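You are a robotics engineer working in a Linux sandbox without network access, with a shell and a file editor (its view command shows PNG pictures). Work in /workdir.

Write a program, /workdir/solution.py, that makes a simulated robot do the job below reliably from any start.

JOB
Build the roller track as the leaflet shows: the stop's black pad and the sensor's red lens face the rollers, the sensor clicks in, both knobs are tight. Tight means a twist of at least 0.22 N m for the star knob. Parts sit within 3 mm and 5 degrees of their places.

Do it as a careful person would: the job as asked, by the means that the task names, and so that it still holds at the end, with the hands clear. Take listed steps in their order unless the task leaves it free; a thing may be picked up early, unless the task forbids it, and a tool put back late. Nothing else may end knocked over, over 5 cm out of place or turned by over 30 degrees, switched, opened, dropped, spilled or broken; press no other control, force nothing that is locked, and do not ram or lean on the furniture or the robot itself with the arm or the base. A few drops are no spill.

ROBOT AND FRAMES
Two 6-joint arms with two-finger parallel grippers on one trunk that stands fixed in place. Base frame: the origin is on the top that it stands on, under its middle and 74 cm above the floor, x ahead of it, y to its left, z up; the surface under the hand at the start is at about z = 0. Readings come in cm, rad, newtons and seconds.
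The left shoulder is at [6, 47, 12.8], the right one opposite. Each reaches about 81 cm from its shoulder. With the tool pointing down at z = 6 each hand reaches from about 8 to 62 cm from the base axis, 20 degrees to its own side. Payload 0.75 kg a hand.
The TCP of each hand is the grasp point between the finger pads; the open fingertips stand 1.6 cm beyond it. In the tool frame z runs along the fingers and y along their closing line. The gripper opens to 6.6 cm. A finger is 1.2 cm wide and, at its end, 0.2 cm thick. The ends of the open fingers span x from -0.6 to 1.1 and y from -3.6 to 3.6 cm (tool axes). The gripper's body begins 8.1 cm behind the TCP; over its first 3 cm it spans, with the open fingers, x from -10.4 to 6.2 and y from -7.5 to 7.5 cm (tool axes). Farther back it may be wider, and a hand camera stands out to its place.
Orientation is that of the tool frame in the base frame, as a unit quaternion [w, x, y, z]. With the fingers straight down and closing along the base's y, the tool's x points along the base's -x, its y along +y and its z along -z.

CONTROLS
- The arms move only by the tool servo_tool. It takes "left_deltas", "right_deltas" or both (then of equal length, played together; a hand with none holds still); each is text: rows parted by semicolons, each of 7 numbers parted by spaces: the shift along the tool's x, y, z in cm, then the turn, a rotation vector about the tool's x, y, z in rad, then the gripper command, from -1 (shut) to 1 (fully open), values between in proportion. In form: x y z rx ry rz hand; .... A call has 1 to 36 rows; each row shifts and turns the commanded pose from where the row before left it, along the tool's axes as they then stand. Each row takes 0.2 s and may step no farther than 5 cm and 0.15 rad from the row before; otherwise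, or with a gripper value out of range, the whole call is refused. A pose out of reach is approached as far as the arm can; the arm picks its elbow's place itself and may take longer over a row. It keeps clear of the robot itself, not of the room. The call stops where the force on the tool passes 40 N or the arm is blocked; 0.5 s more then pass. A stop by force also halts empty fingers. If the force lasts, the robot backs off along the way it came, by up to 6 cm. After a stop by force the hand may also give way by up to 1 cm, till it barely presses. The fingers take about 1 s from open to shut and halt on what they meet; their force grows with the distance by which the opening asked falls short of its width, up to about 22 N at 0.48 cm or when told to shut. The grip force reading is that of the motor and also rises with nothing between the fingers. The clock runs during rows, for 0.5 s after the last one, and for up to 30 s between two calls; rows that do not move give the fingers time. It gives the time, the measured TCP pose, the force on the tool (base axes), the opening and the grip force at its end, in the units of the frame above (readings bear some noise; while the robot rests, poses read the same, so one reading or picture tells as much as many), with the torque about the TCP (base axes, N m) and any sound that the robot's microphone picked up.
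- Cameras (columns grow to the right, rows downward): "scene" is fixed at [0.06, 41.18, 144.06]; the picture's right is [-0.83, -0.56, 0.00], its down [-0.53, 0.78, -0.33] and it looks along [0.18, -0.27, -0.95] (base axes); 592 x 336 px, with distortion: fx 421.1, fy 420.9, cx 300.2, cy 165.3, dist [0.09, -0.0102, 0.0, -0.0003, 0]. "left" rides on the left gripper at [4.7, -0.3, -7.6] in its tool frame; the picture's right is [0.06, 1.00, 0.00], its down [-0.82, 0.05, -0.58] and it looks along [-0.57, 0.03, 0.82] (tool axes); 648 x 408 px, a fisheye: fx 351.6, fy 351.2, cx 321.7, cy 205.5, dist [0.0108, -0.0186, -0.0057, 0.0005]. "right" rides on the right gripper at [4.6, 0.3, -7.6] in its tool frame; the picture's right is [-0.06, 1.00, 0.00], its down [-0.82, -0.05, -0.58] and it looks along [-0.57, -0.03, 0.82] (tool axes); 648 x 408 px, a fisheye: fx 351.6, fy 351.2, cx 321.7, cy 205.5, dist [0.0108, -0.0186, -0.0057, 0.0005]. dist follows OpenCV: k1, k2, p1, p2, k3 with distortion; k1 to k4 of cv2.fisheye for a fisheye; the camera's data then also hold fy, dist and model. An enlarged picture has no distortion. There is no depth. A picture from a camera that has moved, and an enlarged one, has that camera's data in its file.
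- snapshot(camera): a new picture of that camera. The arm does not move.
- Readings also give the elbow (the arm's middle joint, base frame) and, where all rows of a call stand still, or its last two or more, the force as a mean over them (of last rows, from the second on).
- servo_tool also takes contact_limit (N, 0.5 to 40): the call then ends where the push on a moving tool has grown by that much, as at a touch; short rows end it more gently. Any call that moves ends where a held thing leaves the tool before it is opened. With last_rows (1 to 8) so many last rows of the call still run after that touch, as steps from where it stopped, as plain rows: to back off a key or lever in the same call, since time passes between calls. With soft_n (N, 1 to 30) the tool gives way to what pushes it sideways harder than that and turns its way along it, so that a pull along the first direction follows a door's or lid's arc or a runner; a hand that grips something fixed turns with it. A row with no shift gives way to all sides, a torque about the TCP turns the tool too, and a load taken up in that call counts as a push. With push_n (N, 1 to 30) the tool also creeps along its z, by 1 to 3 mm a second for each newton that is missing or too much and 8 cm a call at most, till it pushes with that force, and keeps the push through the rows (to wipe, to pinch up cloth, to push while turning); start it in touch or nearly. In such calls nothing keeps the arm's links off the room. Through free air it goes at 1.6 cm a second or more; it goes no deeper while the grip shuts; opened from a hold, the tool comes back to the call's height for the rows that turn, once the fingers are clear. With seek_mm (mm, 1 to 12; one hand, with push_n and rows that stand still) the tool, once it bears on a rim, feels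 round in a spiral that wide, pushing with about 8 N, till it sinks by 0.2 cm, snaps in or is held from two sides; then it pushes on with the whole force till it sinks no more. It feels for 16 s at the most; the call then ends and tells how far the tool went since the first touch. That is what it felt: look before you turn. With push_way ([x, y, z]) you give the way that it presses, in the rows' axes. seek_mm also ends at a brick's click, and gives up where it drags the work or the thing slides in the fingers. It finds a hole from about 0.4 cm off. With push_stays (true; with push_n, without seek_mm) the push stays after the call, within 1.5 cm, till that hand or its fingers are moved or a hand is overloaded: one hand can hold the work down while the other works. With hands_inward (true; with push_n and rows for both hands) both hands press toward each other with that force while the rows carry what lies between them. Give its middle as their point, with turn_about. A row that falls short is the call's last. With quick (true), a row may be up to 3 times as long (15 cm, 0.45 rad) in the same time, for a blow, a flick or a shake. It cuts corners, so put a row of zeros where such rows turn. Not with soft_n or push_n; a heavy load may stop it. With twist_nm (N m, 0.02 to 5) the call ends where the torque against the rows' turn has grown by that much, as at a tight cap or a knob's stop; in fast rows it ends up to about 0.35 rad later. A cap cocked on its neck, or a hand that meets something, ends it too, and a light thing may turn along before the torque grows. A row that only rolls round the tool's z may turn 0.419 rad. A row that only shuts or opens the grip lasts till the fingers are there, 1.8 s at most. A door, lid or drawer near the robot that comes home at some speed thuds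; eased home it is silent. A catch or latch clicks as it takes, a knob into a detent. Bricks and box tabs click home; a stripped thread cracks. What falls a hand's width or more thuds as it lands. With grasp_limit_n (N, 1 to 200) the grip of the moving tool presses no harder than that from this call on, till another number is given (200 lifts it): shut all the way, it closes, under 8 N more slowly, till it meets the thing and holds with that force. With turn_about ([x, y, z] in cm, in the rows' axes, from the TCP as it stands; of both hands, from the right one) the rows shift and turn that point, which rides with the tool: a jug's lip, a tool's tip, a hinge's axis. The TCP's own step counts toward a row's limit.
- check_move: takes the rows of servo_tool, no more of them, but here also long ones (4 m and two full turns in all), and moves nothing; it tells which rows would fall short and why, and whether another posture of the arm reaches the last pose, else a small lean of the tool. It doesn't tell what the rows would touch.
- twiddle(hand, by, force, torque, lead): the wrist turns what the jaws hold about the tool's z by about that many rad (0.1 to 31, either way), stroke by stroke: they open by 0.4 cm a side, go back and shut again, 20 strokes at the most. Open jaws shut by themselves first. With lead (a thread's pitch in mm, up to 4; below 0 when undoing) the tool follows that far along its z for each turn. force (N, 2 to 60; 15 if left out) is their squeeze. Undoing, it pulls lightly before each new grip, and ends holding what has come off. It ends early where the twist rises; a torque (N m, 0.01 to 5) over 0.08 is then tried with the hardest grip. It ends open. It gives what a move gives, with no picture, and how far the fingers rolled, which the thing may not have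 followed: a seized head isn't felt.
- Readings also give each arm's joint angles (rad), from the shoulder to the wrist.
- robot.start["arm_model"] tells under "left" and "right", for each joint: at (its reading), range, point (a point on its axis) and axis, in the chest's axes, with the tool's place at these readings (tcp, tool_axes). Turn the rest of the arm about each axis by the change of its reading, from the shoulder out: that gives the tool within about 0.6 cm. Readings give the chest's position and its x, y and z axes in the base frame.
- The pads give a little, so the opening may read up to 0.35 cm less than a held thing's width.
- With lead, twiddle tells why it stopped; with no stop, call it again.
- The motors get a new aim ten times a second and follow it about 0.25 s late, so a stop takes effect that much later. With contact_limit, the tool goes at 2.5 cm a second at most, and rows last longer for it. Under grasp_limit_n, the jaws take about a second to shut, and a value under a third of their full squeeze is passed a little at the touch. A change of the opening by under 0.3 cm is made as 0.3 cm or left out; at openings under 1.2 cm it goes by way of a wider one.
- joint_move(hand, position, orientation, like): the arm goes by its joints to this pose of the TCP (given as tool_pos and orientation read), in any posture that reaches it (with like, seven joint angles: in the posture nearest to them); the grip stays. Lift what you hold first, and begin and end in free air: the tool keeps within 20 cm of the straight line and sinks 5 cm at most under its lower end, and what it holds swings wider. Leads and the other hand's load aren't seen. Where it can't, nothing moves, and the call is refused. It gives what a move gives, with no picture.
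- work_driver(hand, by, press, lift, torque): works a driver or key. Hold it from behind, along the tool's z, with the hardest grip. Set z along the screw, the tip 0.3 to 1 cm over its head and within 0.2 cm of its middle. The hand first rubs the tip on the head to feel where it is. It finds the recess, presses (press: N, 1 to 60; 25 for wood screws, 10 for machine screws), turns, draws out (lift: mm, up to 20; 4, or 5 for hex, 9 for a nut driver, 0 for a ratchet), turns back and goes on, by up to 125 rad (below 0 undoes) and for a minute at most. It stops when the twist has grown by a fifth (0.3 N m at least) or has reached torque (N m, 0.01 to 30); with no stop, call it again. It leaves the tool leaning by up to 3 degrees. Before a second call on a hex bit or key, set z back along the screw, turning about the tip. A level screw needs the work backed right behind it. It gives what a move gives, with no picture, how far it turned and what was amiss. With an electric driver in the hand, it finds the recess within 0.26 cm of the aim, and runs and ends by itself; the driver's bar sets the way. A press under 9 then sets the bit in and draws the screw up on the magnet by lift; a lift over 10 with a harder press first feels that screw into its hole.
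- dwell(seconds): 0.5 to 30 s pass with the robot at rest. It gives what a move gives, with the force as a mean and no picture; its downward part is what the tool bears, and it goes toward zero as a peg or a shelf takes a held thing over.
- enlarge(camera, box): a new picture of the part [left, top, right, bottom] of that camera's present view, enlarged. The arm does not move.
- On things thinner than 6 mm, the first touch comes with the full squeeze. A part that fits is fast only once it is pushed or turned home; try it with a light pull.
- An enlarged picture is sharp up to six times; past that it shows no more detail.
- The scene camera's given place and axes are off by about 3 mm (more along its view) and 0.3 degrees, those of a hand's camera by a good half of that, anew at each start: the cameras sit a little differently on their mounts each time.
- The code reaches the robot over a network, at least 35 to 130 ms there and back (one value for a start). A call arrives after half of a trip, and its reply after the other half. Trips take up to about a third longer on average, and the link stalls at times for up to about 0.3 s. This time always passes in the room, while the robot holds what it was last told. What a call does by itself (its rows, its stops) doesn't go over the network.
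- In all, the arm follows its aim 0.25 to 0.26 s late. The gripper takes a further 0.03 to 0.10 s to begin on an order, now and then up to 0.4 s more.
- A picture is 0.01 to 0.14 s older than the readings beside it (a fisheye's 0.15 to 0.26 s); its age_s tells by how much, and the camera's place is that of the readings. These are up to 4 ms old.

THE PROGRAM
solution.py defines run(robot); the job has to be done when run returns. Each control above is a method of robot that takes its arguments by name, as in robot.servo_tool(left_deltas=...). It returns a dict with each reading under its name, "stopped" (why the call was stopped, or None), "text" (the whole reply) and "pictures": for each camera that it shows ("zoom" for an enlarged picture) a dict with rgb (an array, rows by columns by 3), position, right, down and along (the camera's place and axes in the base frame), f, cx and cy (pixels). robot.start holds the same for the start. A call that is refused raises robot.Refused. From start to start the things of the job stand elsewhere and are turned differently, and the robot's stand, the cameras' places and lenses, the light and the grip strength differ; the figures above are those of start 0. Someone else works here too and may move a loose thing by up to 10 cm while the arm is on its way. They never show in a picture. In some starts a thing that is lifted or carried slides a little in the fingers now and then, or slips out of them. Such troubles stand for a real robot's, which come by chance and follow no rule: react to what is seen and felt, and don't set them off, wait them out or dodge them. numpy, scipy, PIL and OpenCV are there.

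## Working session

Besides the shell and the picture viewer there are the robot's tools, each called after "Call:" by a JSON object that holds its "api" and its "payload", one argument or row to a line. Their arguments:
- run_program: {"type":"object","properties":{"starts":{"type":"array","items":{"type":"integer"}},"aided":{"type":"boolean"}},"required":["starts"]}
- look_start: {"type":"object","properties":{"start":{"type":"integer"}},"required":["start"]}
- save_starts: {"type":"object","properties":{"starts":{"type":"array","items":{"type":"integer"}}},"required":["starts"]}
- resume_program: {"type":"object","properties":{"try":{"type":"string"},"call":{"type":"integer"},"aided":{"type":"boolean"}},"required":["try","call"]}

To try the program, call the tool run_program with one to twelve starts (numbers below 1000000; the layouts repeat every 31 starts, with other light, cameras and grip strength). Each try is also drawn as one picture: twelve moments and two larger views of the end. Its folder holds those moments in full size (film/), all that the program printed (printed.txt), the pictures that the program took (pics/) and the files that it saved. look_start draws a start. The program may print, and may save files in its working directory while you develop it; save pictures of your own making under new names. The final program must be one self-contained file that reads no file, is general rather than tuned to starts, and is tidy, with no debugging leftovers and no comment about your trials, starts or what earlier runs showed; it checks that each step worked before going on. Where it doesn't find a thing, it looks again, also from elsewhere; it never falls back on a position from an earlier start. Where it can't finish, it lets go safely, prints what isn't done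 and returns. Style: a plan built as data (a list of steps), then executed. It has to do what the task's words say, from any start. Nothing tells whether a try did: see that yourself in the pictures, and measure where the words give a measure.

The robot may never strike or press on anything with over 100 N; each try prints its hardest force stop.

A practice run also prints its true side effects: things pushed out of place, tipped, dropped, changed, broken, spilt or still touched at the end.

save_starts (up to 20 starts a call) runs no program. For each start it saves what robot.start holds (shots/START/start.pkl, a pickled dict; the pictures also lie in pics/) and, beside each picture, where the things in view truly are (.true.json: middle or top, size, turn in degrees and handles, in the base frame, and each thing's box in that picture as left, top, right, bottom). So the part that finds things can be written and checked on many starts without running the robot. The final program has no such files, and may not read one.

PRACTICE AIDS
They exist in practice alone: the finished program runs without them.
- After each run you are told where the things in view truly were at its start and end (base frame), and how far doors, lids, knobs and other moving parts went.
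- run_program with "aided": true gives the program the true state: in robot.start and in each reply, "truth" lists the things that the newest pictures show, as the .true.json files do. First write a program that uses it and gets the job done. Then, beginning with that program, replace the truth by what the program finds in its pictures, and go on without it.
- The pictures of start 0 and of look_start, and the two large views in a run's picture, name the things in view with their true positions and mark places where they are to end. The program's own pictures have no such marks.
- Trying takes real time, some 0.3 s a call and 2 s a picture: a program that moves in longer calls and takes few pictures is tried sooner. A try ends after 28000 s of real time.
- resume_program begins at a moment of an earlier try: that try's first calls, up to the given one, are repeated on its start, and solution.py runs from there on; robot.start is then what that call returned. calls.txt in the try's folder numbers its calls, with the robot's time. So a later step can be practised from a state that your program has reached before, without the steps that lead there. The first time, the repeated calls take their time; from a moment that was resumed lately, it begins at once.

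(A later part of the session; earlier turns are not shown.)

Call:
{"api": "run_program", "payload": {
  "starts": [85,54,53,57,55,84]
}}

```text
start 85: the program crashed; ended at 1415 s after 761 calls; force stops 0; side effects: none; picture: runs/046_start85/film.png
truly, at the start (base frame, cm): track frame middle [35.2, 3.9, 3.2], turned -87.0 degrees; steel roller middle [33.0, 38.0, 2.2], turned -89.0 degrees; steel roller middle [28.2, -18.4, 2.2], turned -84.0 degrees; steel roller middle [33.2, 26.8, 2.2], turned -89.0 degrees; steel roller middle [29.4, -29.6, 2.2], turned -84.0 degrees; brake roller middle [33.1, 32.4, 2.2], turned -89.0 degrees; brake roller middle [28.8, -24.0, 2.2], turned -84.0 degrees; end stop middle [55.2, -37.8, 2.5], turned -68.0 degrees; guide rail middle [53.7, 23.9, 0.8], turned -86.0 degrees; guide rail middle [53.8, -7.0, 0.8], turned -89.0 degrees; star knob middle [33.5, 55.2, 1.3], turned 178.0 degrees; photo sensor middle [45.6, -23.8, 1.0], turned 134.0 degrees; roller cradle middle [28.8, -24.1, 1.3], turned -84.0 degrees; roller cradle middle [33.1, 32.3, 1.3], turned -89.0 degrees; leaflet middle [68.5, 11.0, 13.3], turned -88.0 degrees
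truly, at the end (base frame, cm): track frame middle [35.2, 3.9, 3.2], turned -87.0 degrees; steel roller middle [33.2, 13.0, 3.4], turned 93.0 degrees; steel roller middle [33.6, 8.4, 3.4], turned 93.0 degrees; steel roller middle [33.0, 17.6, 3.4], turned -87.0 degrees; steel roller middle [33.8, 3.8, 3.4], turned 93.0 degrees; brake roller middle [34.4, -5.4, 3.4], turned 93.0 degrees; brake roller middle [34.0, -0.8, 3.4], turned -87.0 degrees; end stop middle [34.7, -10.0, 3.9], turned -87.0 degrees; guide rail middle [22.3, 5.4, 4.9], turned -87.0 degrees; guide rail middle [45.0, 6.7, 4.9], turned -87.0 degrees; star knob middle [33.5, 55.2, 1.3], turned 178.0 degrees; star knob middle [45.1, 6.8, 6.9], turned -106.0 degrees; photo sensor middle [48.9, -6.7, 4.3], turned -86.0 degrees; leaflet middle [68.5, 11.0, 13.3], turned -88.0 degrees; roller cradle middle [33.1, 32.4, 1.3], turned -89.0 degrees; roller cradle middle [28.8, -24.2, 1.3], turned -84.0 degrees
sensor clicked in: the sensor is not where it was
sensor clicked in: the right hand cannot get there
sensor clicked in: the right hand cannot get there
guide rail 2 on its pins: the guide rail has slipped out
dev limit

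start 54: the program crashed; ended at 1305 s after 761 calls; force stops 0; side effects: none; picture: runs/046_start54/film.png
truly, at the start (base frame, cm): track frame middle [35.2, 3.9, 3.2], turned -87.0 degrees; steel roller middle [33.0, 38.0, 2.2], turned -89.0 degrees; steel roller middle [28.2, -18.4, 2.2], turned -84.0 degrees; steel roller middle [33.2, 26.8, 2.2], turned -89.0 degrees; steel roller middle [29.4, -29.6, 2.2], turned -84.0 degrees; brake roller middle [33.1, 32.4, 2.2], turned -89.0 degrees; brake roller middle [28.8, -24.0, 2.2], turned -84.0 degrees; end stop middle [55.2, -37.8, 2.5], turned -68.0 degrees; guide rail middle [53.7, 23.9, 0.8], turned -86.0 degrees; guide rail middle [53.8, -7.0, 0.8], turned -89.0 degrees; star knob middle [33.5, 55.2, 1.3], turned 178.0 degrees; star knob middle [9.5, 33.6, 1.3], turned -112.0 degrees; photo sensor middle [45.6, -23.8, 1.0], turned 134.0 degrees; roller cradle middle [28.8, -24.1, 1.3], turned -84.0 degrees; roller cradle middle [33.1, 32.3, 1.3], turned -89.0 degrees; leaflet middle [68.5, 11.0, 13.3], turned -88.0 degrees
truly, at the end (base frame, cm): track frame middle [35.2, 4.0, 3.2], turned -86.0 degrees; steel roller middle [33.3, 13.0, 3.4], turned 94.0 degrees; steel roller middle [33.6, 8.5, 3.4], turned 94.0 degrees; steel roller middle [33.0, 17.6, 3.4], turned -87.0 degrees; steel roller middle [33.9, 3.8, 3.4], turned -86.0 degrees; brake roller middle [34.5, -5.3, 3.4], turned 94.0 degrees; brake roller middle [34.1, -0.8, 3.4], turned -87.0 degrees; end stop middle [34.8, -10.0, 3.9], turned -86.0 degrees; guide rail middle [45.1, 6.8, 4.9], turned -87.0 degrees; guide rail middle [22.3, 5.4, 4.9], turned 93.0 degrees; star knob middle [22.3, 5.4, 7.3], turned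 -144.0 degrees; star knob middle [45.1, 6.8, 6.9], turned -136.0 degrees; photo sensor middle [48.9, -6.7, 4.3], turned -86.0 degrees; roller cradle middle [33.1, 32.3, 1.3], turned -89.0 degrees; roller cradle middle [28.8, -24.1, 1.3], turned -84.0 degrees
guide rail 1 on its pins: the guide rail does not go in
guide rail 1 on its pins: the guide rail is not where it was
dev limit

start 53: the program ran to its end; ended at 1264 s after 727 calls; force stops 0; side effects: none; picture: runs/046_start53/film.png
truly, at the start (base frame, cm): track frame middle [32.3, -0.5, 3.2], turned -93.0 degrees; steel roller middle [32.4, 35.4, 2.2], turned -96.0 degrees; steel roller middle [30.8, -25.4, 2.2], turned -90.0 degrees; steel roller middle [31.2, 24.2, 2.2], turned -96.0 degrees; steel roller middle [30.9, -36.6, 2.2], turned -90.0 degrees; brake roller middle [31.8, 29.8, 2.2], turned -96.0 degrees; brake roller middle [30.8, -31.0, 2.2], turned -90.0 degrees; end stop middle [26.5, -53.8, 2.5], turned -147.0 degrees; guide rail middle [57.4, 36.8, 0.8], turned 112.0 degrees; guide rail middle [54.1, -17.5, 0.8], turned -96.0 degrees; star knob middle [29.4, 46.1, 1.3], turned -68.0 degrees; star knob middle [37.8, 44.8, 1.3], turned 147.0 degrees; photo sensor middle [61.8, -27.4, 1.0], turned 34.0 degrees; roller cradle middle [30.8, -31.0, 1.3], turned -90.0 degrees; roller cradle middle [31.8, 29.7, 1.3], turned -96.0 degrees
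truly, at the end (base frame, cm): track frame middle [31.3, 0.7, 3.2], turned -90.0 degrees; steel roller middle [29.8, 9.8, 3.4], turned 90.0 degrees; steel roller middle [29.9, 5.2, 3.4], turned 90.0 degrees; steel roller middle [29.8, 14.4, 3.4], turned -90.0 degrees; steel roller middle [29.9, 0.7, 3.4], turned 90.0 degrees; brake roller middle [29.8, -8.5, 3.4], turned 90.0 degrees; brake roller middle [29.8, -3.9, 3.4], turned -90.0 degrees; end stop middle [29.8, -13.2, 3.9], turned -90.0 degrees; guide rail middle [18.4, 2.9, 4.9], turned -90.0 degrees; guide rail middle [41.2, 3.0, 4.9], turned -90.0 degrees; star knob middle [18.4, 2.9, 6.9], turned -123.0 degrees; star knob middle [41.2, 3.0, 6.9], turned 86.0 degrees; photo sensor middle [44.3, -10.7, 4.3], turned -90.0 degrees; roller cradle middle [31.8, 29.7, 1.3], turned -96.0 degrees; roller cradle middle [30.8, -31.0, 1.3], turned -89.0 degrees
The roller track is built.

start 57: the program crashed; ended at 1379 s after 761 calls; force stops 0; side effects: none; picture: runs/046_start57/film.png
truly, at the start (base frame, cm): track frame middle [35.2, 3.4, 3.2], turned -94.0 degrees; steel roller middle [30.6, 39.2, 2.2], turned -91.0 degrees; steel roller middle [34.7, -19.5, 2.2], turned -87.0 degrees; steel roller middle [30.4, 28.0, 2.2], turned -91.0 degrees; steel roller middle [35.3, -30.7, 2.2], turned -87.0 degrees; brake roller middle [30.5, 33.6, 2.2], turned -91.0 degrees; brake roller middle [35.0, -25.1, 2.2], turned -87.0 degrees; end stop middle [40.6, -40.6, 2.5], turned 78.0 degrees; guide rail middle [54.1, 23.8, 0.8], turned -88.0 degrees; guide rail middle [54.5, -6.7, 0.8], turned -89.0 degrees; star knob middle [21.6, 49.3, 1.3], turned -38.0 degrees; star knob middle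 [47.2, 46.1, 1.3], turned 137.0 degrees; photo sensor middle [60.7, -25.5, 1.0], turned 71.0 degrees; roller cradle middle [35.0, -25.2, 1.3], turned -87.0 degrees; roller cradle middle [30.5, 33.6, 1.3], turned -91.0 degrees; leaflet middle [67.3, 6.3, 13.3], turned -89.0 degrees
truly, at the end (base frame, cm): track frame middle [34.5, 4.1, 3.2], turned -92.0 degrees; steel roller middle [33.3, 13.3, 3.4], turned -92.0 degrees; steel roller middle [33.2, 8.7, 3.4], turned 88.0 degrees; steel roller middle [33.5, 17.9, 3.4], turned -92.0 degrees; steel roller middle [33.0, 4.1, 3.4], turned -92.0 degrees; brake roller middle [32.7, -5.1, 3.4], turned 88.0 degrees; brake roller middle [33.0, -0.6, 3.4], turned 88.0 degrees; end stop middle [32.7, -9.8, 3.9], turned -92.0 degrees; guide rail middle [21.7, 6.7, 4.9], turned -92.0 degrees; guide rail middle [44.5, 6.0, 4.9], turned -92.0 degrees; star knob middle [21.7, 6.7, 6.9], turned -6.0 degrees; star knob middle [44.5, 6.0, 6.9], turned 84.0 degrees; photo sensor middle [47.1, -7.7, 4.3], turned -92.0 degrees; roller cradle middle [35.0, -25.3, 1.3], turned -87.0 degrees; roller cradle middle [30.5, 33.7, 1.3], turned -91.0 degrees
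sensor clicked in: the sensor is not where it was
dev limit

start 55: the program crashed; ended at 1318 s after 761 calls; force stops 0; side effects: track knob1 is still touched; picture: runs/046_start55/film.png
truly, at the start (base frame, cm): track frame middle [33.8, 3.1, 3.2], turned -96.0 degrees; steel roller middle [37.9, 36.8, 2.2], turned -91.0 degrees; steel roller middle [32.5, -20.6, 2.2], turned -88.0 degrees; steel roller middle [37.6, 25.6, 2.2], turned -91.0 degrees; steel roller middle [32.8, -31.8, 2.2], turned -88.0 degrees; brake roller middle [37.8, 31.2, 2.2], turned -91.0 degrees; brake roller middle [32.6, -26.2, 2.2], turned -88.0 degrees; end stop middle [38.1, -39.6, 2.5], turned -88.0 degrees; guide rail middle [53.4, 22.0, 0.8], turned -93.0 degrees; guide rail middle [53.4, -12.6, 0.8], turned -91.0 degrees; star knob middle [17.4, 37.9, 1.3], turned 105.0 degrees; star knob middle [36.3, 51.7, 1.3], turned -73.0 degrees; photo sensor middle [58.9, -33.4, 1.0], turned 110.0 degrees; roller cradle middle [32.6, -26.3, 1.3], turned -88.0 degrees; roller cradle middle [37.8, 31.1, 1.3], turned -91.0 degrees; leaflet middle [67.4, 3.0, 13.3], turned -88.0 degrees
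truly, at the end (base frame, cm): track frame middle [33.3, 3.6, 3.2], turned -95.0 degrees; steel roller middle [32.6, 12.8, 3.4], turned -95.0 degrees; steel roller middle [32.2, 8.3, 3.4], turned 85.0 degrees; steel roller middle [32.9, 17.4, 3.4], turned -95.0 degrees; steel roller middle [31.9, 3.6, 3.4], turned 85.0 degrees; brake roller middle [31.2, -5.5, 3.4], turned 85.0 degrees; brake roller middle [31.4, -1.0, 3.4], turned -95.0 degrees; end stop middle [30.8, -10.1, 3.9], turned -95.0 degrees; guide rail middle [43.4, 5.0, 4.9], turned 85.0 degrees; guide rail middle [20.6, 6.9, 4.9], turned -95.0 degrees; star knob middle [43.4, 5.0, 6.9], turned 81.0 degrees; star knob middle [20.7, 6.9, 7.0], turned 42.0 degrees; photo sensor middle [45.3, -8.9, 4.3], turned -95.0 degrees; roller cradle middle [32.7, -26.3, 1.3], turned -88.0 degrees; roller cradle middle [37.8, 31.1, 1.3], turned -92.0 degrees
sensor clicked in: the sensor is not where it was
dev limit

start 84: the program ran to its end; ended at 1238 s after 736 calls; force stops 0; side effects: none; picture: runs/046_start84/film.png
truly, at the start (base frame, cm): track frame middle [32.3, -0.5, 3.2], turned -93.0 degrees; steel roller middle [32.4, 35.4, 2.2], turned -96.0 degrees; steel roller middle [30.8, -25.4, 2.2], turned -90.0 degrees; steel roller middle [31.2, 24.2, 2.2], turned -96.0 degrees; steel roller middle [30.9, -36.6, 2.2], turned -90.0 degrees; brake roller middle [31.8, 29.8, 2.2], turned -96.0 degrees; brake roller middle [30.8, -31.0, 2.2], turned -90.0 degrees; end stop middle [26.5, -53.8, 2.5], turned -147.0 degrees; guide rail middle [57.4, 36.8, 0.8], turned 112.0 degrees; guide rail middle [54.1, -17.5, 0.8], turned -96.0 degrees; star knob middle [29.4, 46.1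, 1.3], turned -68.0 degrees; star knob middle [37.8, 44.8, 1.3], turned 147.0 degrees; photo sensor middle [61.8, -27.4, 1.0], turned 34.0 degrees; roller cradle middle [30.8, -31.0, 1.3], turned -90.0 degrees; roller cradle middle [31.8, 29.7, 1.3], turned -96.0 degrees; leaflet middle [68.9, -2.0, 13.3], turned -90.0 degrees
truly, at the end (base frame, cm): track frame middle [31.4, 0.6, 3.2], turned -90.0 degrees; steel roller middle [29.9, 9.8, 3.4], turned -90.0 degrees; steel roller middle [30.0, 5.2, 3.4], turned 90.0 degrees; steel roller middle [29.9, 14.4, 3.4], turned -90.0 degrees; steel roller middle [29.9, 0.6, 3.4], turned -90.0 degrees; brake roller middle [30.0, -8.6, 3.4], turned 90.0 degrees; brake roller middle [29.9, -4.0, 3.4], turned -90.0 degrees; end stop middle [30.0, -13.2, 3.9], turned -90.0 degrees; guide rail middle [18.6, 3.0, 4.9], turned -90.0 degrees; guide rail middle [41.4, 2.8, 4.9], turned 90.0 degrees; star knob middle [18.6, 2.9, 6.9], turned -65.0 degrees; star knob middle [41.4, 2.9, 6.9], turned 71.0 degrees; photo sensor middle [44.3, -10.8, 4.3], turned -90.0 degrees; roller cradle middle [30.8, -31.0, 1.3], turned -90.0 degrees; roller cradle middle [31.8, 29.8, 1.3], turned -96.0 degrees
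guide rail 1 on its pins: the guide rail is not where it was
The roller track is built.
```

```bash
cd /workdir; for d in runs/046_*; do echo $d; grep "SLID\|GRIP frame\|SETBACK\|NOT FOUND\|ABORT\|CRASH" $d/dev.log | cut -c1-140 | head; grep stretch $d/dev.log | awk '$3>55{printf "%s ",$3}'; grep "STEP steel roller in slot 1" $d/dev.log; done
```

```text
runs/046_start53
67|137 GRIP frame 1.97 [-0.7  1.6  1.4]
68|141 SLID [-1.5  2.5  0. ] [-1.27  1.8  -0.03] 2.05 [ 10.5 -15.    0.4] [0.2  0.27 0.49]
60.77 58.92 58.93 59.02 59.01 59.01 59.01 59.05 59.03 59.01 59.00 58.85 56|116 ==== STEP steel roller in slot 1 0
runs/046_start54
440|753 SETBACK the guide rail does not go in
470|819 SETBACK the guide rail is not where it was
761|1305 ABORT
59.32 59.35 59.36 59.40 59.37 59.39 59.39 59.39 59.41 59.41 59.39 59.44 59.40 59.54 54|99 ==== STEP steel roller in slot 1 0
runs/046_start55
69|130 GRIP frame 1.99 [ 0.6  0.7 -0.9]
70|132 SLID [-1.5  1.   0. ] [-0.7   0.8  -0.01] 2.01 [ 13.5 -12.5   0.1] [0.2  0.24 0.27]
350|581 SETBACK the sensor is not where it was
761|1318 ABORT
59.53 58.66 58.68 58.73 58.70 58.71 58.76 58.72 58.72 58.73 58.72 58.71 58.74 58|111 ==== STEP steel roller in slot 1 0
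runs/046_start57
58|113 GRIP frame 1.98 [-3.7  1.9 -0.8]
59|116 SLID [-1.5  1.5  0. ] [-0.97  1.24  0.01] 2.0 [ 12.9 -12.   -0.3] [0.16 0.28 0.33]
347|602 SETBACK the sensor is not where it was
761|1379 ABORT
60.12 58.76 58.74 58.76 58.76 58.75 58.83 58.80 58.80 58.79 58.76 58.75 58.81 48|79 ==== STEP steel roller in slot 1 0
runs/046_start84
66|134 GRIP frame 1.97 [-3.6  2.8 -0.9]
67|137 SLID [-1.5  2.5  0. ] [-1.22  1.85 -0.01] 2.04 [  9.7 -14.5   0.1] [0.25 0.24 0.43]
444|731 SETBACK the guide rail is not where it was
60.86 58.94 58.97 58.99 58.98 59.00 58.98 59.00 59.00 59.00 58.96 58.99 59.01 58|116 ==== STEP steel roller in slot 1 0
runs/046_start85
355|650 SETBACK the sensor is not where it was
374|718 SETBACK the right hand cannot get there
436|846 SETBACK the right hand cannot get there
557|1052 SETBACK the guide rail has slipped out
761|1415 ABORT
59.31 59.23 59.23 59.36 59.34 59.32 59.36 59.35 59.35 59.34 59.28 59.32 59.36 59.39 59.40 116|245 ==== STEP steel roller in slot 1 0
```

```bash
cd /workdir && ls && wc -l src/*.py && cat src/z_plan.py && sed -n 1,60p src/a_geometry.py
```

```text
__pycache__
dev
moves.pkl
pics
runs
shots
solution.py
src
start0
   249 src/a_geometry.py
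   238 src/b_parts.py
   341 src/c_vision.py
   137 src/d_belief.py
   274 src/e_arm.py
   428 src/f_cell.py
   143 src/g_planner.py
   450 src/h_skills.py
   115 src/z_plan.py
  2375 total
# --------------------------------------------------------------------------------------
# The plan, in the leaflet's order
# --------------------------------------------------------------------------------------

Step = collections.namedtuple("Step", "name kind skill seat")

# The stop's tongue has hardly any play between the sides. So one end goes down first, well inside
# its side, and is drawn against it; then the other end follows.
TONGUE_IN = [over(3.4, 0.3, 3), over(2.3, 0.3, 3), over(1.15, 0.3, 3), over(1.15, -0.3, 3), over(0.5, -0.3)]

PLAN = [
    *[Step(f"{kind.name} in slot {k + 1}", kind, lay_in, Seat(pose((SLOTS[k], 0, 3.4)), [over(1.55), over(0.35)], 0.15))
      for k, kind in enumerate([STEEL] * 4 + [BRAKE] * 2)],
    Step("end stop in its slot", STOP, lay_in, Seat(pose((16.3, 0, 1.45)), TONGUE_IN, 0.09)),
    Step("sensor clicked in", SENSOR, click_in, Seat(pose((13.7, 14.1, 2.2)), [over(1.7), over(0.5)], 0.09)),
    *[Step(f"guide rail {k + 1} on its pins", GUIDE, lay_in,
           Seat(pose((0, y, SIDE_TOP)), [over(2.8), over(1.6), over(0.5)], 0.08))
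      for k, y in enumerate((SIDE_Y, -SIDE_Y))],
    *[Step(f"star knob {k + 1} tight", KNOB, screw_on,
           Seat(pose((0, y, 5.67)), [over(1.25), over(0.35)], 0.06, lean=8 * DEG, roll=240 * DEG))
      for k, y in enumerate((SIDE_Y, -SIDE_Y))],
]
OVER_STUDS = [step.seat.pose @ step.seat.way[0] @ KNOB.grasps[0].pose for step in PLAN if step.kind is KNOB]
TRIES = 12


def part_for(cell, step):
    """The part to use in a step: the one in a hand or on the frame, else the nearest that has not given trouble."""
    parts = [t for t in cell.things if t.kind is step.kind and not t.fitted]
    if not any(t.found for t in parts):
        cell.search(parts)
    if not any(t.found for t in parts):
        raise Setback(f"no {step.kind.name} is to be seen", tries=4)
    seat = (cell.frame.pose @ step.seat.pose)[:3, 3]
    return min([t for t in parts if t.found],
               key=lambda t: (t.base not in cell.arms + [cell.frame], t.tries // 3, np.linalg.norm(t.centre - seat)))


def back_off(cell, arm):
    """Takes a step back or up: the first on which the hand's room gets no tighter, else the roomiest."""
    inward = shifted(arm.pose, unit(shoulder(arm.side) - arm.pose[:3, 3]) + UP)
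    ways = [arm.pose @ pose((0, 0, -2))] * (not arm.held) + [raised(arm.pose, 2), inward]
    ways = [arm.within_reach(way) for way in ways]
    room, *rooms = cell.clearance(arm, [arm.pose] + ways, arm.gap, loaded=False)
    arm.line(ways[np.minimum(rooms, min(room, 0.5) - 0.1).argmax()], 0.5, free=False)


def recover(cell):
    """Gets the hands into free air after a setback, and notes what has fallen."""
    for arm in cell.arms:
        if arm.held and arm.gap < 0.5:
            cell.miss(arm.held)
            arm.held = None
        if not arm.held and not arm.opening:
            arm.set_opening(min(arm.gap + SLACK, WIDE))
        for _ in range(4):
            if cell.clearance(arm, [arm.pose], arm.gap)[0] < 1:
                back_off(cell, arm)


def attempt(cell, name, action):
    """Tries an action again and again, recovering in between. Tells whether it got done."""
    used = 0
    while used < TRIES:
        DEV.log("==== STEP", name, used)  #D
        DEV.checkpoint(cell)  #D
        try:
            if used:
                recover(cell)
            action()
            return True
        except Exception as trouble:        # whatever it is, the hands must not be left holding something
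            setback = trouble if isinstance(trouble, Setback) else Setback(repr(trouble))
            print(f"{name}: {setback}")
            used += setback.tries
            DEV.setback(trouble)  #D
    return False


def carry_out(cell, step):
    cell.look_for_lost()
    cell.find_frame()
    for tool in OVER_STUDS:
        draw_near(cell, tool)
    part = part_for(cell, step)
    part.tries += 1
    check_seated(cell, step.skill(cell, part, step.seat), part, step.seat)
    part.put(part.level(over(step.seat.pose[2, 3])), on_bench(0.04, 0.2), cell.frame)
    part.fitted = True


def finish(cell):
    """Sets down whatever is still held, and takes the hands clear."""
    recover(cell)
    for arm in cell.arms:
        if arm.held:
            put_aside(cell, arm)
    for arm in cell.arms:
        cell.park(arm)


def run(robot):
    cell, steps = Cell(robot), list(PLAN)  #F
    cell, steps = DEV.restore(robot) or Cell(robot), [PLAN[k] for k in DEV.opt.get("steps", range(12))]  #D
    if "resume" in DEV.opt or attempt(cell, "survey", cell.survey):  #D
    if attempt(cell, "survey", cell.survey):  #F
        DEV.state(cell)  #D
        if DEV.opt.get("recover"): recover(cell)  #D
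        while steps and attempt(cell, steps[0].name, functools.partial(carry_out, cell, steps[0])):
            steps.pop(0)
    DEV.untwist(cell)  #D
    if not attempt(cell, "hands clear", functools.partial(finish, cell)):
        print("Not done: hands clear")
    print("Not done: " + ", ".join(step.name for step in steps) if steps else "The roller track is built.")
    DEV.state(cell)  #D
"""Builds the roller track of the leaflet with a two-armed robot.

The job is the list PLAN at the end of this file; run() carries it out step by step.

Things are found by matching the edges of their known shapes to the pictures. One filter keeps
the poses of all things together with the errors of the arms and cameras, so each look also
makes the hands more exact. For each part a planner picks the hand, the grasp and, if need be,
a place to take it anew. Each part is looked at before it is gripped, over its seat and after it
is let go. A check that fails raises a Setback; the step is then tried again from what is seen.
"""

import collections
import contextlib
import functools
import itertools

import cv2
import numpy as np
from scipy.linalg import block_diag
from scipy.spatial import ConvexHull
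from scipy.spatial.transform import Rotation

# --------------------------------------------------------------------------------------
# Poses: 4 x 4 matrices, lengths in cm, angles in rad
# --------------------------------------------------------------------------------------

DEG = np.pi / 180
UP = np.array([0.0, 0.0, 1.0])


def pose(position=(0, 0, 0), rotation=None):
    T = np.eye(4)
    T[:3, 3] = position
    if rotation is not None:
        T[:3, :3] = rotation
    return T


def turn(vector):
    return Rotation.from_rotvec(np.array(vector, float)).as_matrix()


def turn_vector(R):
    return Rotation.from_matrix(R[:3, :3]).as_rotvec()


def rot_x(a):
    c, s = np.cos(a), np.sin(a)
    return np.array([[1, 0, 0], [0, c, -s], [0, s, c]])


def rot_y(a):
    c, s = np.cos(a), np.sin(a)
    return np.array([[c, 0, s], [0, 1, 0], [-s, 0, c]])


def rot_z(a):
    c, s = np.cos(a), np.sin(a)
    return np.array([[c, -s, 0], [s, c, 0], [0, 0, 1]])
```

```bash
cd /workdir && cat src/h_skills.py
```

```text
# --------------------------------------------------------------------------------------
# Taking parts up and setting them down
# --------------------------------------------------------------------------------------

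IN_FINGERS = np.r_[0.2, 0.04, 0.2, 1 * DEG, 2 * DEG, 0.7 * DEG]      # the doubt about a part just grasped
SLIDING = np.array([1, 0, 1, 0, 1, 0])                               # the ways in which the pads leave it free
SLIPPED = np.r_[0.9, 0, 0.9, 0, 10 * DEG, 0]                         # how far it may have gone in them


def inspect(cell, arm, thing, shift):
    """Looks at a thing and its neighbours from the hand, and tells how far it lies from where it was thought."""
    outline = cell.outline([thing])
    loose = [t for t in cell.standing([thing]) if t.kind.tint and not t.base]
    group = [thing] + [t for t in loose if distance(outline, [t.body]).min() < 6]
    for member in [t for t in group if not t.base and t is not cell.frame]:
        member.loosen(on_bench(shift, shift * 40 / member.kind.shape.radius))
    view, first = cell.picture(arm.camera), shift > 0.3
    if thing.kind.mix_ups and first:
        cell.sort_out(view, thing)
    seen, gone = cell.measure([view], group, [] if thing.base else [(thing, on_bench(1.5, 10))])
    if thing not in seen or first and thing.kind in ROLLERS and cell.roller_sort(view, thing) not in (None, thing.kind):
        gone.append(thing)
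    gone = [t for t in gone if t is not cell.frame]
    for lost in gone:
        if lost in cell.standing():
            cell.miss(lost)
    if gone:
        raise Setback(f"the {gone[-1].kind.name} is not where it was")
    return np.linalg.norm(cell.outline([thing]) - outline, axis=1).max()


def grip(cell, thing, transfer):
    """Brings the fingers around a thing from close by, watching it all the way, and shuts them on it."""
    arm, grasp = transfer.arm, transfer.grasp
    thing.failed.append((arm, grasp))
    arm.set_opening(transfer.opening)
    cell.travel(arm, arm.within_reach(thing.pose @ grasp.pose @ pose((0, 0, -2.8)), STRETCH - 0.01))
    if inspect(cell, arm, thing, 0.1) > 1:
        raise Setback(f"the {thing.kind.name} has been moved")
    tool = thing.pose @ grasp.pose
    arm.settle(arm.within_reach(tool @ pose((0, 0, -2.8)), STRETCH), box((-3, 3), (0,), (0,)), 0.3, 2)
    arm.line(tool)
    arm.settle(tool, box((-3, 3), (0,), (0,)), 0.14, 4)
    if inspect(cell, arm, thing, 0.05) > 0.7:
        raise Setback(f"the {thing.kind.name} has been moved")
    before = inverse(arm.pose) @ thing.pose
    arm.set_opening(0)
    DEV.log("GRIP", thing.kind.name, arm.gap, difference(tool, arm.pose) / ([1] * 3 + [DEG] * 3))  #D
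    if abs(arm.gap - grasp.width + 0.08) > 0.35:
        arm.set_opening(transfer.opening)
        if thing in cell.standing():
            cell.miss(thing)
        raise Setback(f"the {thing.kind.name} was not grasped")
    arm.held, arm.grasp, thing.failed = thing, grasp, []
    # The pads centre the thing between them and square it up; the rest stays as it was seen.
    thing.put(nudge(difference(pose(), before @ grasp.pose) * SLIDING) @ inverse(grasp.pose), IN_FINGERS, arm)


def pick(cell, thing, seat):
    """Takes a thing up in the way that suits its seat, and returns the arm that holds it."""
    for _ in range(3):
        transfer = plan_transfer(cell, thing, seat) or plan_handover(cell, thing)
        if not transfer:
            cell.miss(thing)
            raise Setback(f"no way is seen to bring the {thing.kind.name} to its place")
        arm = transfer.arm
        cell.park(cell.other(arm))
        arm.set_opening(WIDE)
        if not cell.hover(arm, thing.pose @ transfer.grasp.pose, 8, 3):
            cell.view_from(arm, thing.centre, 24)
        if inspect(cell, arm, thing, 0.4) < 1:
            break
    grip(cell, thing, transfer)
    arm.line(arm.within_reach(raised(arm.pose, 1.5), STRETCH + 0.15), 0.5)
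    arm.line(arm.within_reach(raised(arm.pose, 3)))
    DEV.drop(cell, arm, "lift")  #D
    return hand_over(cell, thing, transfer) if transfer.then else arm


def hand_over(cell, thing, transfer):
    """Passes a thing from one hand to the other, and returns the arm that then holds it."""
    giver, taker = transfer.arm, transfer.then.arm
    cell.travel(giver, tool_for(giver, transfer.spot))
    sight_load(cell, giver)
    cell.hover(taker, thing.pose @ transfer.then.grasp.pose, 8)
    inspect(cell, taker, thing, 0)
    grip(cell, thing, transfer.then)
    giver.held = None
    giver.set_opening(transfer.opening)
    withdraw(giver, 6)
    giver.set_opening(WIDE)
    cell.park(giver)
    return taker


def withdraw(arm, by=4.0):
    """Draws the open fingers back from what they are around."""
    for share in (0.5, 0.5):
        arm.line(arm.within_reach(arm.pose @ pose((0, 0, -by * share)), STRETCH + 0.15))


def release(arm, place, spread, base=None):
    thing, arm.held = arm.held, None
    arm.set_opening(min(arm.gap + SLACK, WIDE))
    thing.put(place, spread, base)
    withdraw(arm)
    arm.set_opening(WIDE)


def tool_for(arm, place, height=0.0):
    """The pose of the tool that has the held thing so high above a place."""
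    return raised(place, height) @ inverse(arm.held.local)


def sight_load(cell, arm):
    """Measures how the thing sits in the fingers and where the frame is. Returns what showed, and what is gone."""
    thing = arm.held
    thing.loosen(IN_FINGERS * SLIDING)
    cell.frame.loosen(on_bench(0.08, 0.25))
    strays = [(thing, SLIPPED), (cell.frame, on_bench(1.2, 3))]
    result = cell.measure(cell.all_round(arm, thing), [thing] + cell.track(), strays)  #D
    DEV.log("inhand", thing.local[:3, 3], turn_vector(thing.local) / DEG, "sd", np.sqrt(np.diag(cell.belief.covariance)[thing.span]) / ([1] * 3 + [DEG] * 3))  #D
    return result  #D
    return cell.measure(cell.all_round(arm, thing), [thing] + cell.track(), strays)  #F


def set_down(cell, arm, spot):
    cell.hover(arm, tool_for(arm, spot), up=3)
    sight_load(cell, arm)
    arm.line(arm.within_reach(tool_for(arm, spot, 1), STRETCH))
    arm.settle(tool_for(arm, spot, 1), apply(arm.held.local, arm.held.kind.skin[:8]), 0.2, 3)
    arm.line(tool_for(arm, spot, -0.2), 0.4, free=False)
    release(arm, spot, on_bench(0.3, 4))


def put_aside(cell, arm):
    """Lays what the hand holds on the bench, however it sits in the fingers; it has to be looked for afterwards."""
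    thing, tool = arm.held, way_down(cell, arm)
    cell.travel(arm, raised(tool, 1.2))
    arm.line(tool, 0.2, free=False)
    release(arm, thing.pose, on_bench(1, 10))
    cell.miss(thing)


def bring(cell, thing, seat):
    """Gets the thing into a hand that can put it on its seat, and returns that hand's arm."""
    for _ in range(6):
        arm = thing.base if thing.base in cell.arms else pick(cell, thing, seat)
        transfer = plan_transfer(cell, thing, seat)
        if not transfer:
            put_aside(cell, arm)
            break
        if transfer.spot is None:
            return arm
        set_down(cell, arm, transfer.spot)
    raise Setback(f"the {thing.kind.name} does not come into a fit grasp")


def slide_frame(cell, arm, grasp, shift):
    """Takes the frame by a side, slides it over the bench, and finds it anew."""
    frame = cell.frame
    cell.park(cell.other(arm))
    arm.set_opening(grasp.width + SLACK)
    cell.travel(arm, frame.pose @ grasp.pose @ pose((0, 0, -3)))
    if inspect(cell, arm, frame, 0) > 1:
        raise Setback("the frame has been moved")
    arm.line(frame.pose @ grasp.pose)
    arm.settle(frame.pose @ grasp.pose, box((-3, 3), (0,), (0,)), 0.14, 4)
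    arm.set_opening(0)
    start, held = arm.pose, abs(arm.gap - grasp.width) < 0.4
    DEV.log("GRIP frame", arm.gap, arm.force)  #D
    if held:
        frame.slid += np.linalg.norm(shift)
        arm.line(shifted(start, shift), 0.2, free=False)
    DEV.log("SLID", shift, (arm.pose - start)[:3, 3], arm.gap, arm.force, arm.torque)  #D
    frame.put(shifted(frame.pose, (arm.pose - start)[:3, 3] * (1, 1, 0)), on_bench(0.5, 3))
    arm.set_opening(grasp.width + SLACK)
    withdraw(arm)
    arm.set_opening(WIDE)
    if not held:
        raise Setback("the frame was not grasped")
    cell.park(arm)
    frame.lose()
    cell.survey()


def draw_near(cell, over_frame):
    """Slides the frame a little toward a shoulder, if a pose of the tool over it is hardly within reach."""
    tool, limit = cell.frame.pose @ over_frame, STRETCH - (0.25 if any(t.fitted for t in cell.things) else 0.75)
    limit = DEV.opt.get("limit", limit) if not cell.frame.slid and sum(t.fitted for t in cell.things) >= DEV.opt.get("after", 0) else limit  #D
    arm = min(cell.arms, key=lambda a: np.linalg.norm(wrist(a.side, tool)))
    DEV.log("stretch %.2f" % np.linalg.norm(wrist(arm.side, tool)))  #D
    if np.linalg.norm(wrist(arm.side, tool)) > limit and not arm.held:
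        slide = plan_slide(cell, arm, tool)
        if slide:
            slide_frame(cell, arm, *slide)


# --------------------------------------------------------------------------------------
# Fitting parts to the frame
# --------------------------------------------------------------------------------------

ON_SEAT = np.r_[0.08, 0.08, 0.06, 0.3 * DEG, 1.5 * DEG, 0.3 * DEG]   # the doubt about a part that lies in its seat
ASTRAY = np.r_[0.6, 0.6, 1.0, 5 * DEG, 6 * DEG, 3 * DEG]             # and about one that does not
LEAD = 0.125 / (2 * np.pi)      # how far a knob goes down for each rad
THREAD = 33.0                   # how far it turns from the top of its stud to the rail
AROUND_KNOB = 5.2               # the opening with which the fingers swing past it
TIGHT = 0.42                    # the twist read at the wrist, in N m, with a margin for its friction


class Seat:
    """A part's pose on the frame.

    The `way` in is a list of the part's poses as seen from the seat: it is lined up at the first,
    to within `aim`, and each further one lies just past a point where it may catch. `lean` is how
    far the hand may lean while it puts it there, and `roll` how far the hand should be free to turn.
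    """

    def __init__(self, place, way, aim, lean=55 * DEG, roll=0.0):
        self.pose, self.way, self.aim, self.lean, self.roll = place, way, aim, lean, roll


def over(height, aside=0.0, tilt=0.0):
    """A pose over a seat, shifted along its y and tilted by so many degrees about its x."""
    return pose((0, aside, height), rot_x(tilt * DEG))


def tool_at(cell, arm, seat, twin, station):
    """The pose of the tool that has the held part, turned by the twin, at a station on its way to the seat."""
    return tool_for(arm, cell.frame.pose @ seat.pose @ station @ twin)


def handiest(cell, arm, tools, seat):
    """Which of the poses of the tool suits the arm best at this seat, and how far the hand can turn on from it."""
    angles = np.linspace(0, seat.roll, 13 if seat.roll else 1)
    rolled = np.concatenate([tools @ flat(0, 0, angle) for angle in angles])
    free = cell.clearance(arm, rolled, AROUND_KNOB, cell.things, loaded=False).reshape(len(angles), -1) > 0.7
    free &= arm.side * (arm.joints(tools) - arm.offsets)[:, 5] - angles[:, None] > -2.6
    steps = np.cumprod(free, axis=0).sum(axis=0)
    best = (arm.strain(tools) - 3 * steps).argmin()
    return best, angles[max(steps[best] - 1, 0)]


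def line_up(cell, thing, seat):
    """Holds the part just over its seat.

    Returns the arm, the twin by which the part will lie turned, and how far the hand can turn there.
    """
    twins = np.array(thing.kind.twins)
    for _ in range(4):
        arm = bring(cell, thing, seat)
        DEV.checkpoint(cell)  #D
        best, roll = handiest(cell, arm, tool_at(cell, arm, seat, twins, seat.way[0]), seat)
        before = tool_at(cell, arm, seat, twins[best], seat.way[0])
        if not cell.hover(arm, before, up=1.5):
            raise Setback(f"there is no room for the {thing.kind.name} over its place")
        DEV.drop(cell, arm, "seat")  #D
        seen, gone = sight_load(cell, arm)
        if thing in gone and arm.gap > 0.5:
            put_aside(cell, arm)
            raise Setback(f"the {thing.kind.name} is not seen in the fingers")
        if not set(seen) & set(cell.track()):
            cell.miss(cell.frame)
            raise Setback("the frame is not where it was")
        tool = tool_at(cell, arm, seat, twins[best], seat.way[0])
        if (np.linalg.norm(difference(before, tool).reshape(2, 3), axis=1) < (0.6, 3 * DEG)).all():
            break
    arm.line(tool)
    arm.settle(tool, apply(thing.local, thing.kind.skin[:8]), seat.aim)
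    return arm, twins[best], roll


def lower(cell, arm, seat, twin):
    """Lowers the part to its seat, feeling about where it catches."""
    thing = arm.held

    def short_of(station):
        return thing.centre[2] - apply(cell.frame.pose @ seat.pose @ station @ twin, thing.kind.shape.centre)[2]

    for station in seat.way[1:]:
        if short_of(station) > -0.45:
            arm.line(tool_at(cell, arm, seat, twin, station), 0.3, free=False)
        DEV.log("gate %.2f" % station[2, 3], difference(cell.frame.pose @ seat.pose @ station @ twin, thing.pose) / ([1] * 3 + [DEG] * 3), arm.force)  #D
        if short_of(station) + max(arm.force[2], 0) / 25 > 0.42:
            DEV.log("CAUGHT")  #D
            arm.feel_for_hole(8, 4)
            DEV.log("sought", difference(cell.frame.pose @ seat.pose @ twin, thing.pose) / ([1] * 3 + [DEG] * 3), arm.force)  #D
            if short_of(station) > 0.2:
                raise Setback(f"the {thing.kind.name} does not go in")
    if arm.aim_known or short_of(over(0)) > 0.3:
        arm.line(tool_at(cell, arm, seat, twin, over(-0.2)), 0.3, free=False)
    DEV.log("down", difference(cell.frame.pose @ seat.pose @ twin, thing.pose) / ([1] * 3 + [DEG] * 3), arm.force)  #D
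    if short_of(over(0)) > 0.48:
        raise Setback(f"the {thing.kind.name} does not go home")


def is_fast(arm):
    """Tries with a light pull whether what the hand holds is fast."""
    low = arm.pose
    arm.line(raised(low, 0.4), 0.3, free=False)
    rise, pull = arm.pose[2, 3] - low[2, 3], -arm.force[2]
    DEV.log("pulled", arm.force, "rise %.2f" % rise)  #D
    arm.line(raised(low, -0.1), 0.3, free=False)
    return rise < 0.12 or rise < 0.25 and pull > 8


def lay_in(cell, thing, seat):
    arm, twin, _ = line_up(cell, thing, seat)
    lower(cell, arm, seat, twin)
    release(arm, seat.pose @ twin, ON_SEAT, cell.frame)
    return arm


def over_top(cell, arm, thing):
    """The handiest pose of the tool that has the lowest point of the shut fingers on the middle of the thing's top."""
    top = apply(thing.pose, (0, 0, thing.kind.shape.corners[:, 2].max()))
    leans = [turn(lean * DEG) for lean in box(range(-20, 21, 10), range(-20, 21, 10), (0,))]
    tools = np.array([pose(top, lean @ rot_z(yaw * DEG) @ DOWN) for lean in leans for yaw in range(0, 360, 30)])
    tools = np.array([T @ pose((-0.42 + np.clip(4 * T[2, 0], -0.45, 0.45), 0, -TIP)) for T in tools])
    costs = np.maximum(arm.strain(tools), arm.strain(raised(tools, 1.5)))
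    costs += 30 * (1 + tools[:, 2, 2]) + 10 * np.abs(tools[:, 2, 0])
    return tools[np.where(cell.clearance(arm, tools, 0, [thing]) > 0.08, costs, np.inf).argmin()]


def press_on(cell, arm, thing):
    """Pushes on a thing's top, harder and harder and keeping it upright, till it is heard to click."""
    arm.set_opening(0)
    grasp = inverse(thing.pose) @ over_top(cell, arm, thing)
    cell.hover(arm, thing.pose @ grasp, up=1.5)
    cell.measure([cell.picture(arm.camera)], [thing] + cell.track())
    tool = thing.pose @ grasp
    arm.line(raised(tool, 0.5))
    arm.settle(raised(tool, 0.5), np.array([(0.42, 0, TIP)]), 0.12, 4)
    arm.line(tool, 0.3, free=False)
    for _ in range(25):
        drift = (arm.pose - tool)[:3, 3] * (1, 1, 0)
        force = 3 if np.linalg.norm(drift) < 0.16 else 0.5
        if clicked(cell) or arm.force[2] > 30 or arm.bear_down(force, -0.7 * drift)["cut short"]:
            break
        DEV.log("pressed", (arm.pose - tool)[:3, 3], arm.force)  #D
    arm.line(arm.within_reach(raised(tool, 1.5), STRETCH), 0.4, free=False)
    arm.set_opening(WIDE)
    thing.loosen(2 * ON_SEAT)


def click_in(cell, thing, seat):
    """Stands the part in its socket, then presses it home."""
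    if not is_seated(cell, thing, seat) or thing.tries % 2:
        cell.sounds, thing.arm = "", lay_in(cell, thing, seat)
        check_seated(cell, thing.arm, thing, seat)
    if not clicked(cell):
        press_on(cell, thing.arm, thing)
    if not clicked(cell):
        raise Setback(f"the {thing.kind.name} does not click in")
    return thing.arm


def clicked(cell):
    return "snap" in cell.sounds or "click" in cell.sounds


def start_thread(cell, knob, seat):
    """Sets the knob on its stud and turns it, till a light pull finds it fast. Returns the arm."""
    for _ in range(5):
        arm, twin, roll = line_up(cell, knob, seat)
        arm.line(tool_at(cell, arm, seat, twin, seat.way[1]), 0.3, free=False)
        DEV.log("touch", difference(cell.frame.pose @ seat.pose @ twin, knob.pose) / ([1] * 3 + [DEG] * 3), arm.force)  #D
        arm.roll(roll)
        DEV.log("turned", difference(cell.frame.pose @ seat.pose @ twin, knob.pose) / ([1] * 3 + [DEG] * 3), arm.force)  #D
        if is_fast(arm):
            knob.turned, knob.arm = roll, arm
            leave_on_stud(cell, arm, knob, seat)
            return arm
        arm.roll(-roll)
        arm.line(raised(arm.pose, 1.5), 0.3, free=False)
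    raise Setback("the knob does not take to its thread")


def leave_on_stud(cell, arm, knob, seat):
    """Opens the fingers around a knob that is on its thread."""
    yaw, height = heading(inverse(cell.frame.pose) @ arm.pose), max(THREAD - knob.turned, 0) * LEAD
    knob.put(seat.pose @ flat(0, 0, yaw, height), np.r_[0.03, 0.03, 0.05, 0, 0, 4 * DEG], cell.frame)
    arm.held = None
    arm.set_opening(AROUND_KNOB)


def stroke(cell, arm, knob, seat):
    """Grips the knob square and on its axis, and turns it. Returns how far, and the twist if it stalled."""
    tools = np.array([knob.pose @ flat(0, 0, k * np.pi / 3) @ KNOB.grasps[0].pose for k in range(6)])
    best, roll = handiest(cell, arm, tools, seat)
    if np.linalg.norm((tools[best] - arm.pose)[:3, 3]) > 1:
        arm.set_opening(AROUND_KNOB)
        cell.hover(arm, tools[best], 2.5)
        arm.line(tools[best])
    arm.roll(arm.side * (arm.q - arm.joints(tools[best]))[5], 0.35)
    cell.frame.loosen(on_bench(0.15, 0.3))
    strays = [(knob, np.r_[0, 0, 0.3, 0, 0, 15 * DEG])]
    seen, _ = cell.measure([cell.picture(arm.camera)], [knob] + cell.track(), strays)
    if knob in seen:
        arm.settle(knob.pose @ flat(0, 0, best * np.pi / 3) @ KNOB.grasps[0].pose, box((-1.5, 1.5), (0,), (0,)), 0.1, 3)
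    arm.set_opening(0)
    if arm.gap < 2.5:
        cell.miss(knob)
        raise Setback("the knob is not on its stud")
    gone, twist = arm.roll(roll, 0.3 if knob.turned + roll < THREAD - 3 else 0.12, twist_nm=0.15), 0.0
    DEV.log("stroke %.2f total %.1f" % (gone, knob.turned + gone), arm.force, arm.torque, "gap", arm.gap)  #D
    for _ in range(12 if gone < roll - 0.1 else 0):
        gone += arm.roll(0.05, 0.02)
        twist = max(twist, -arm.torque @ arm.pose[:3, 2])
        DEV.log("twist %.2f" % (-arm.torque @ arm.pose[:3, 2]))  #D
        if twist > TIGHT + 0.08:
            break
    knob.turned += gone
    leave_on_stud(cell, arm, knob, seat)
    return gone, twist


def screw_on(cell, knob, seat):
    """Turns the knob till it is tight; short of the thread's length, only a second stall at the same place counts."""
    arm, stalled = knob.arm if knob.turned else start_thread(cell, knob, seat), False
    for _ in range(40):
        gone, twist = stroke(cell, arm, knob, seat)
        if twist > TIGHT and knob.turned > THREAD - 4 or stalled and gone < 0.7 and twist > TIGHT - 0.08:
            withdraw(arm)
            arm.set_opening(WIDE)
            return arm
        stalled = twist > TIGHT - 0.08
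        if knob.turned > 2 * THREAD:
            break
    raise Setback("the knob does not come tight")


def is_seated(cell, thing, seat):
    """Whether the thing, as last seen, lies on the seat."""
    if thing.base is not cell.frame:
        return False
    marks = thing.kind.marks
    off = [np.abs(apply(thing.local, marks) - apply(seat.pose @ twin, marks)).max(axis=0) for twin in thing.kind.twins]
    DEV.log("SEATED?", thing.kind.name, min(off, key=max), thing.local[:3, 3])  #D
    return (np.array(off) < (0.35, 0.35, 0.5)).all(axis=1).any()


def check_seated(cell, arm, thing, seat):
    """Looks from all round at a part that has just been let go."""
    cell.frame.loosen(on_bench(0.1, 0.3))
    cell.hover(arm, arm.pose, up=5)
    if thing not in cell.measure(cell.all_round(arm, thing), [thing] + cell.track(), [(thing, ASTRAY)])[0]:
        cell.miss(thing)
    if not is_seated(cell, thing, seat):
        raise Setback(f"the {thing.kind.name} does not lie in its place")
```

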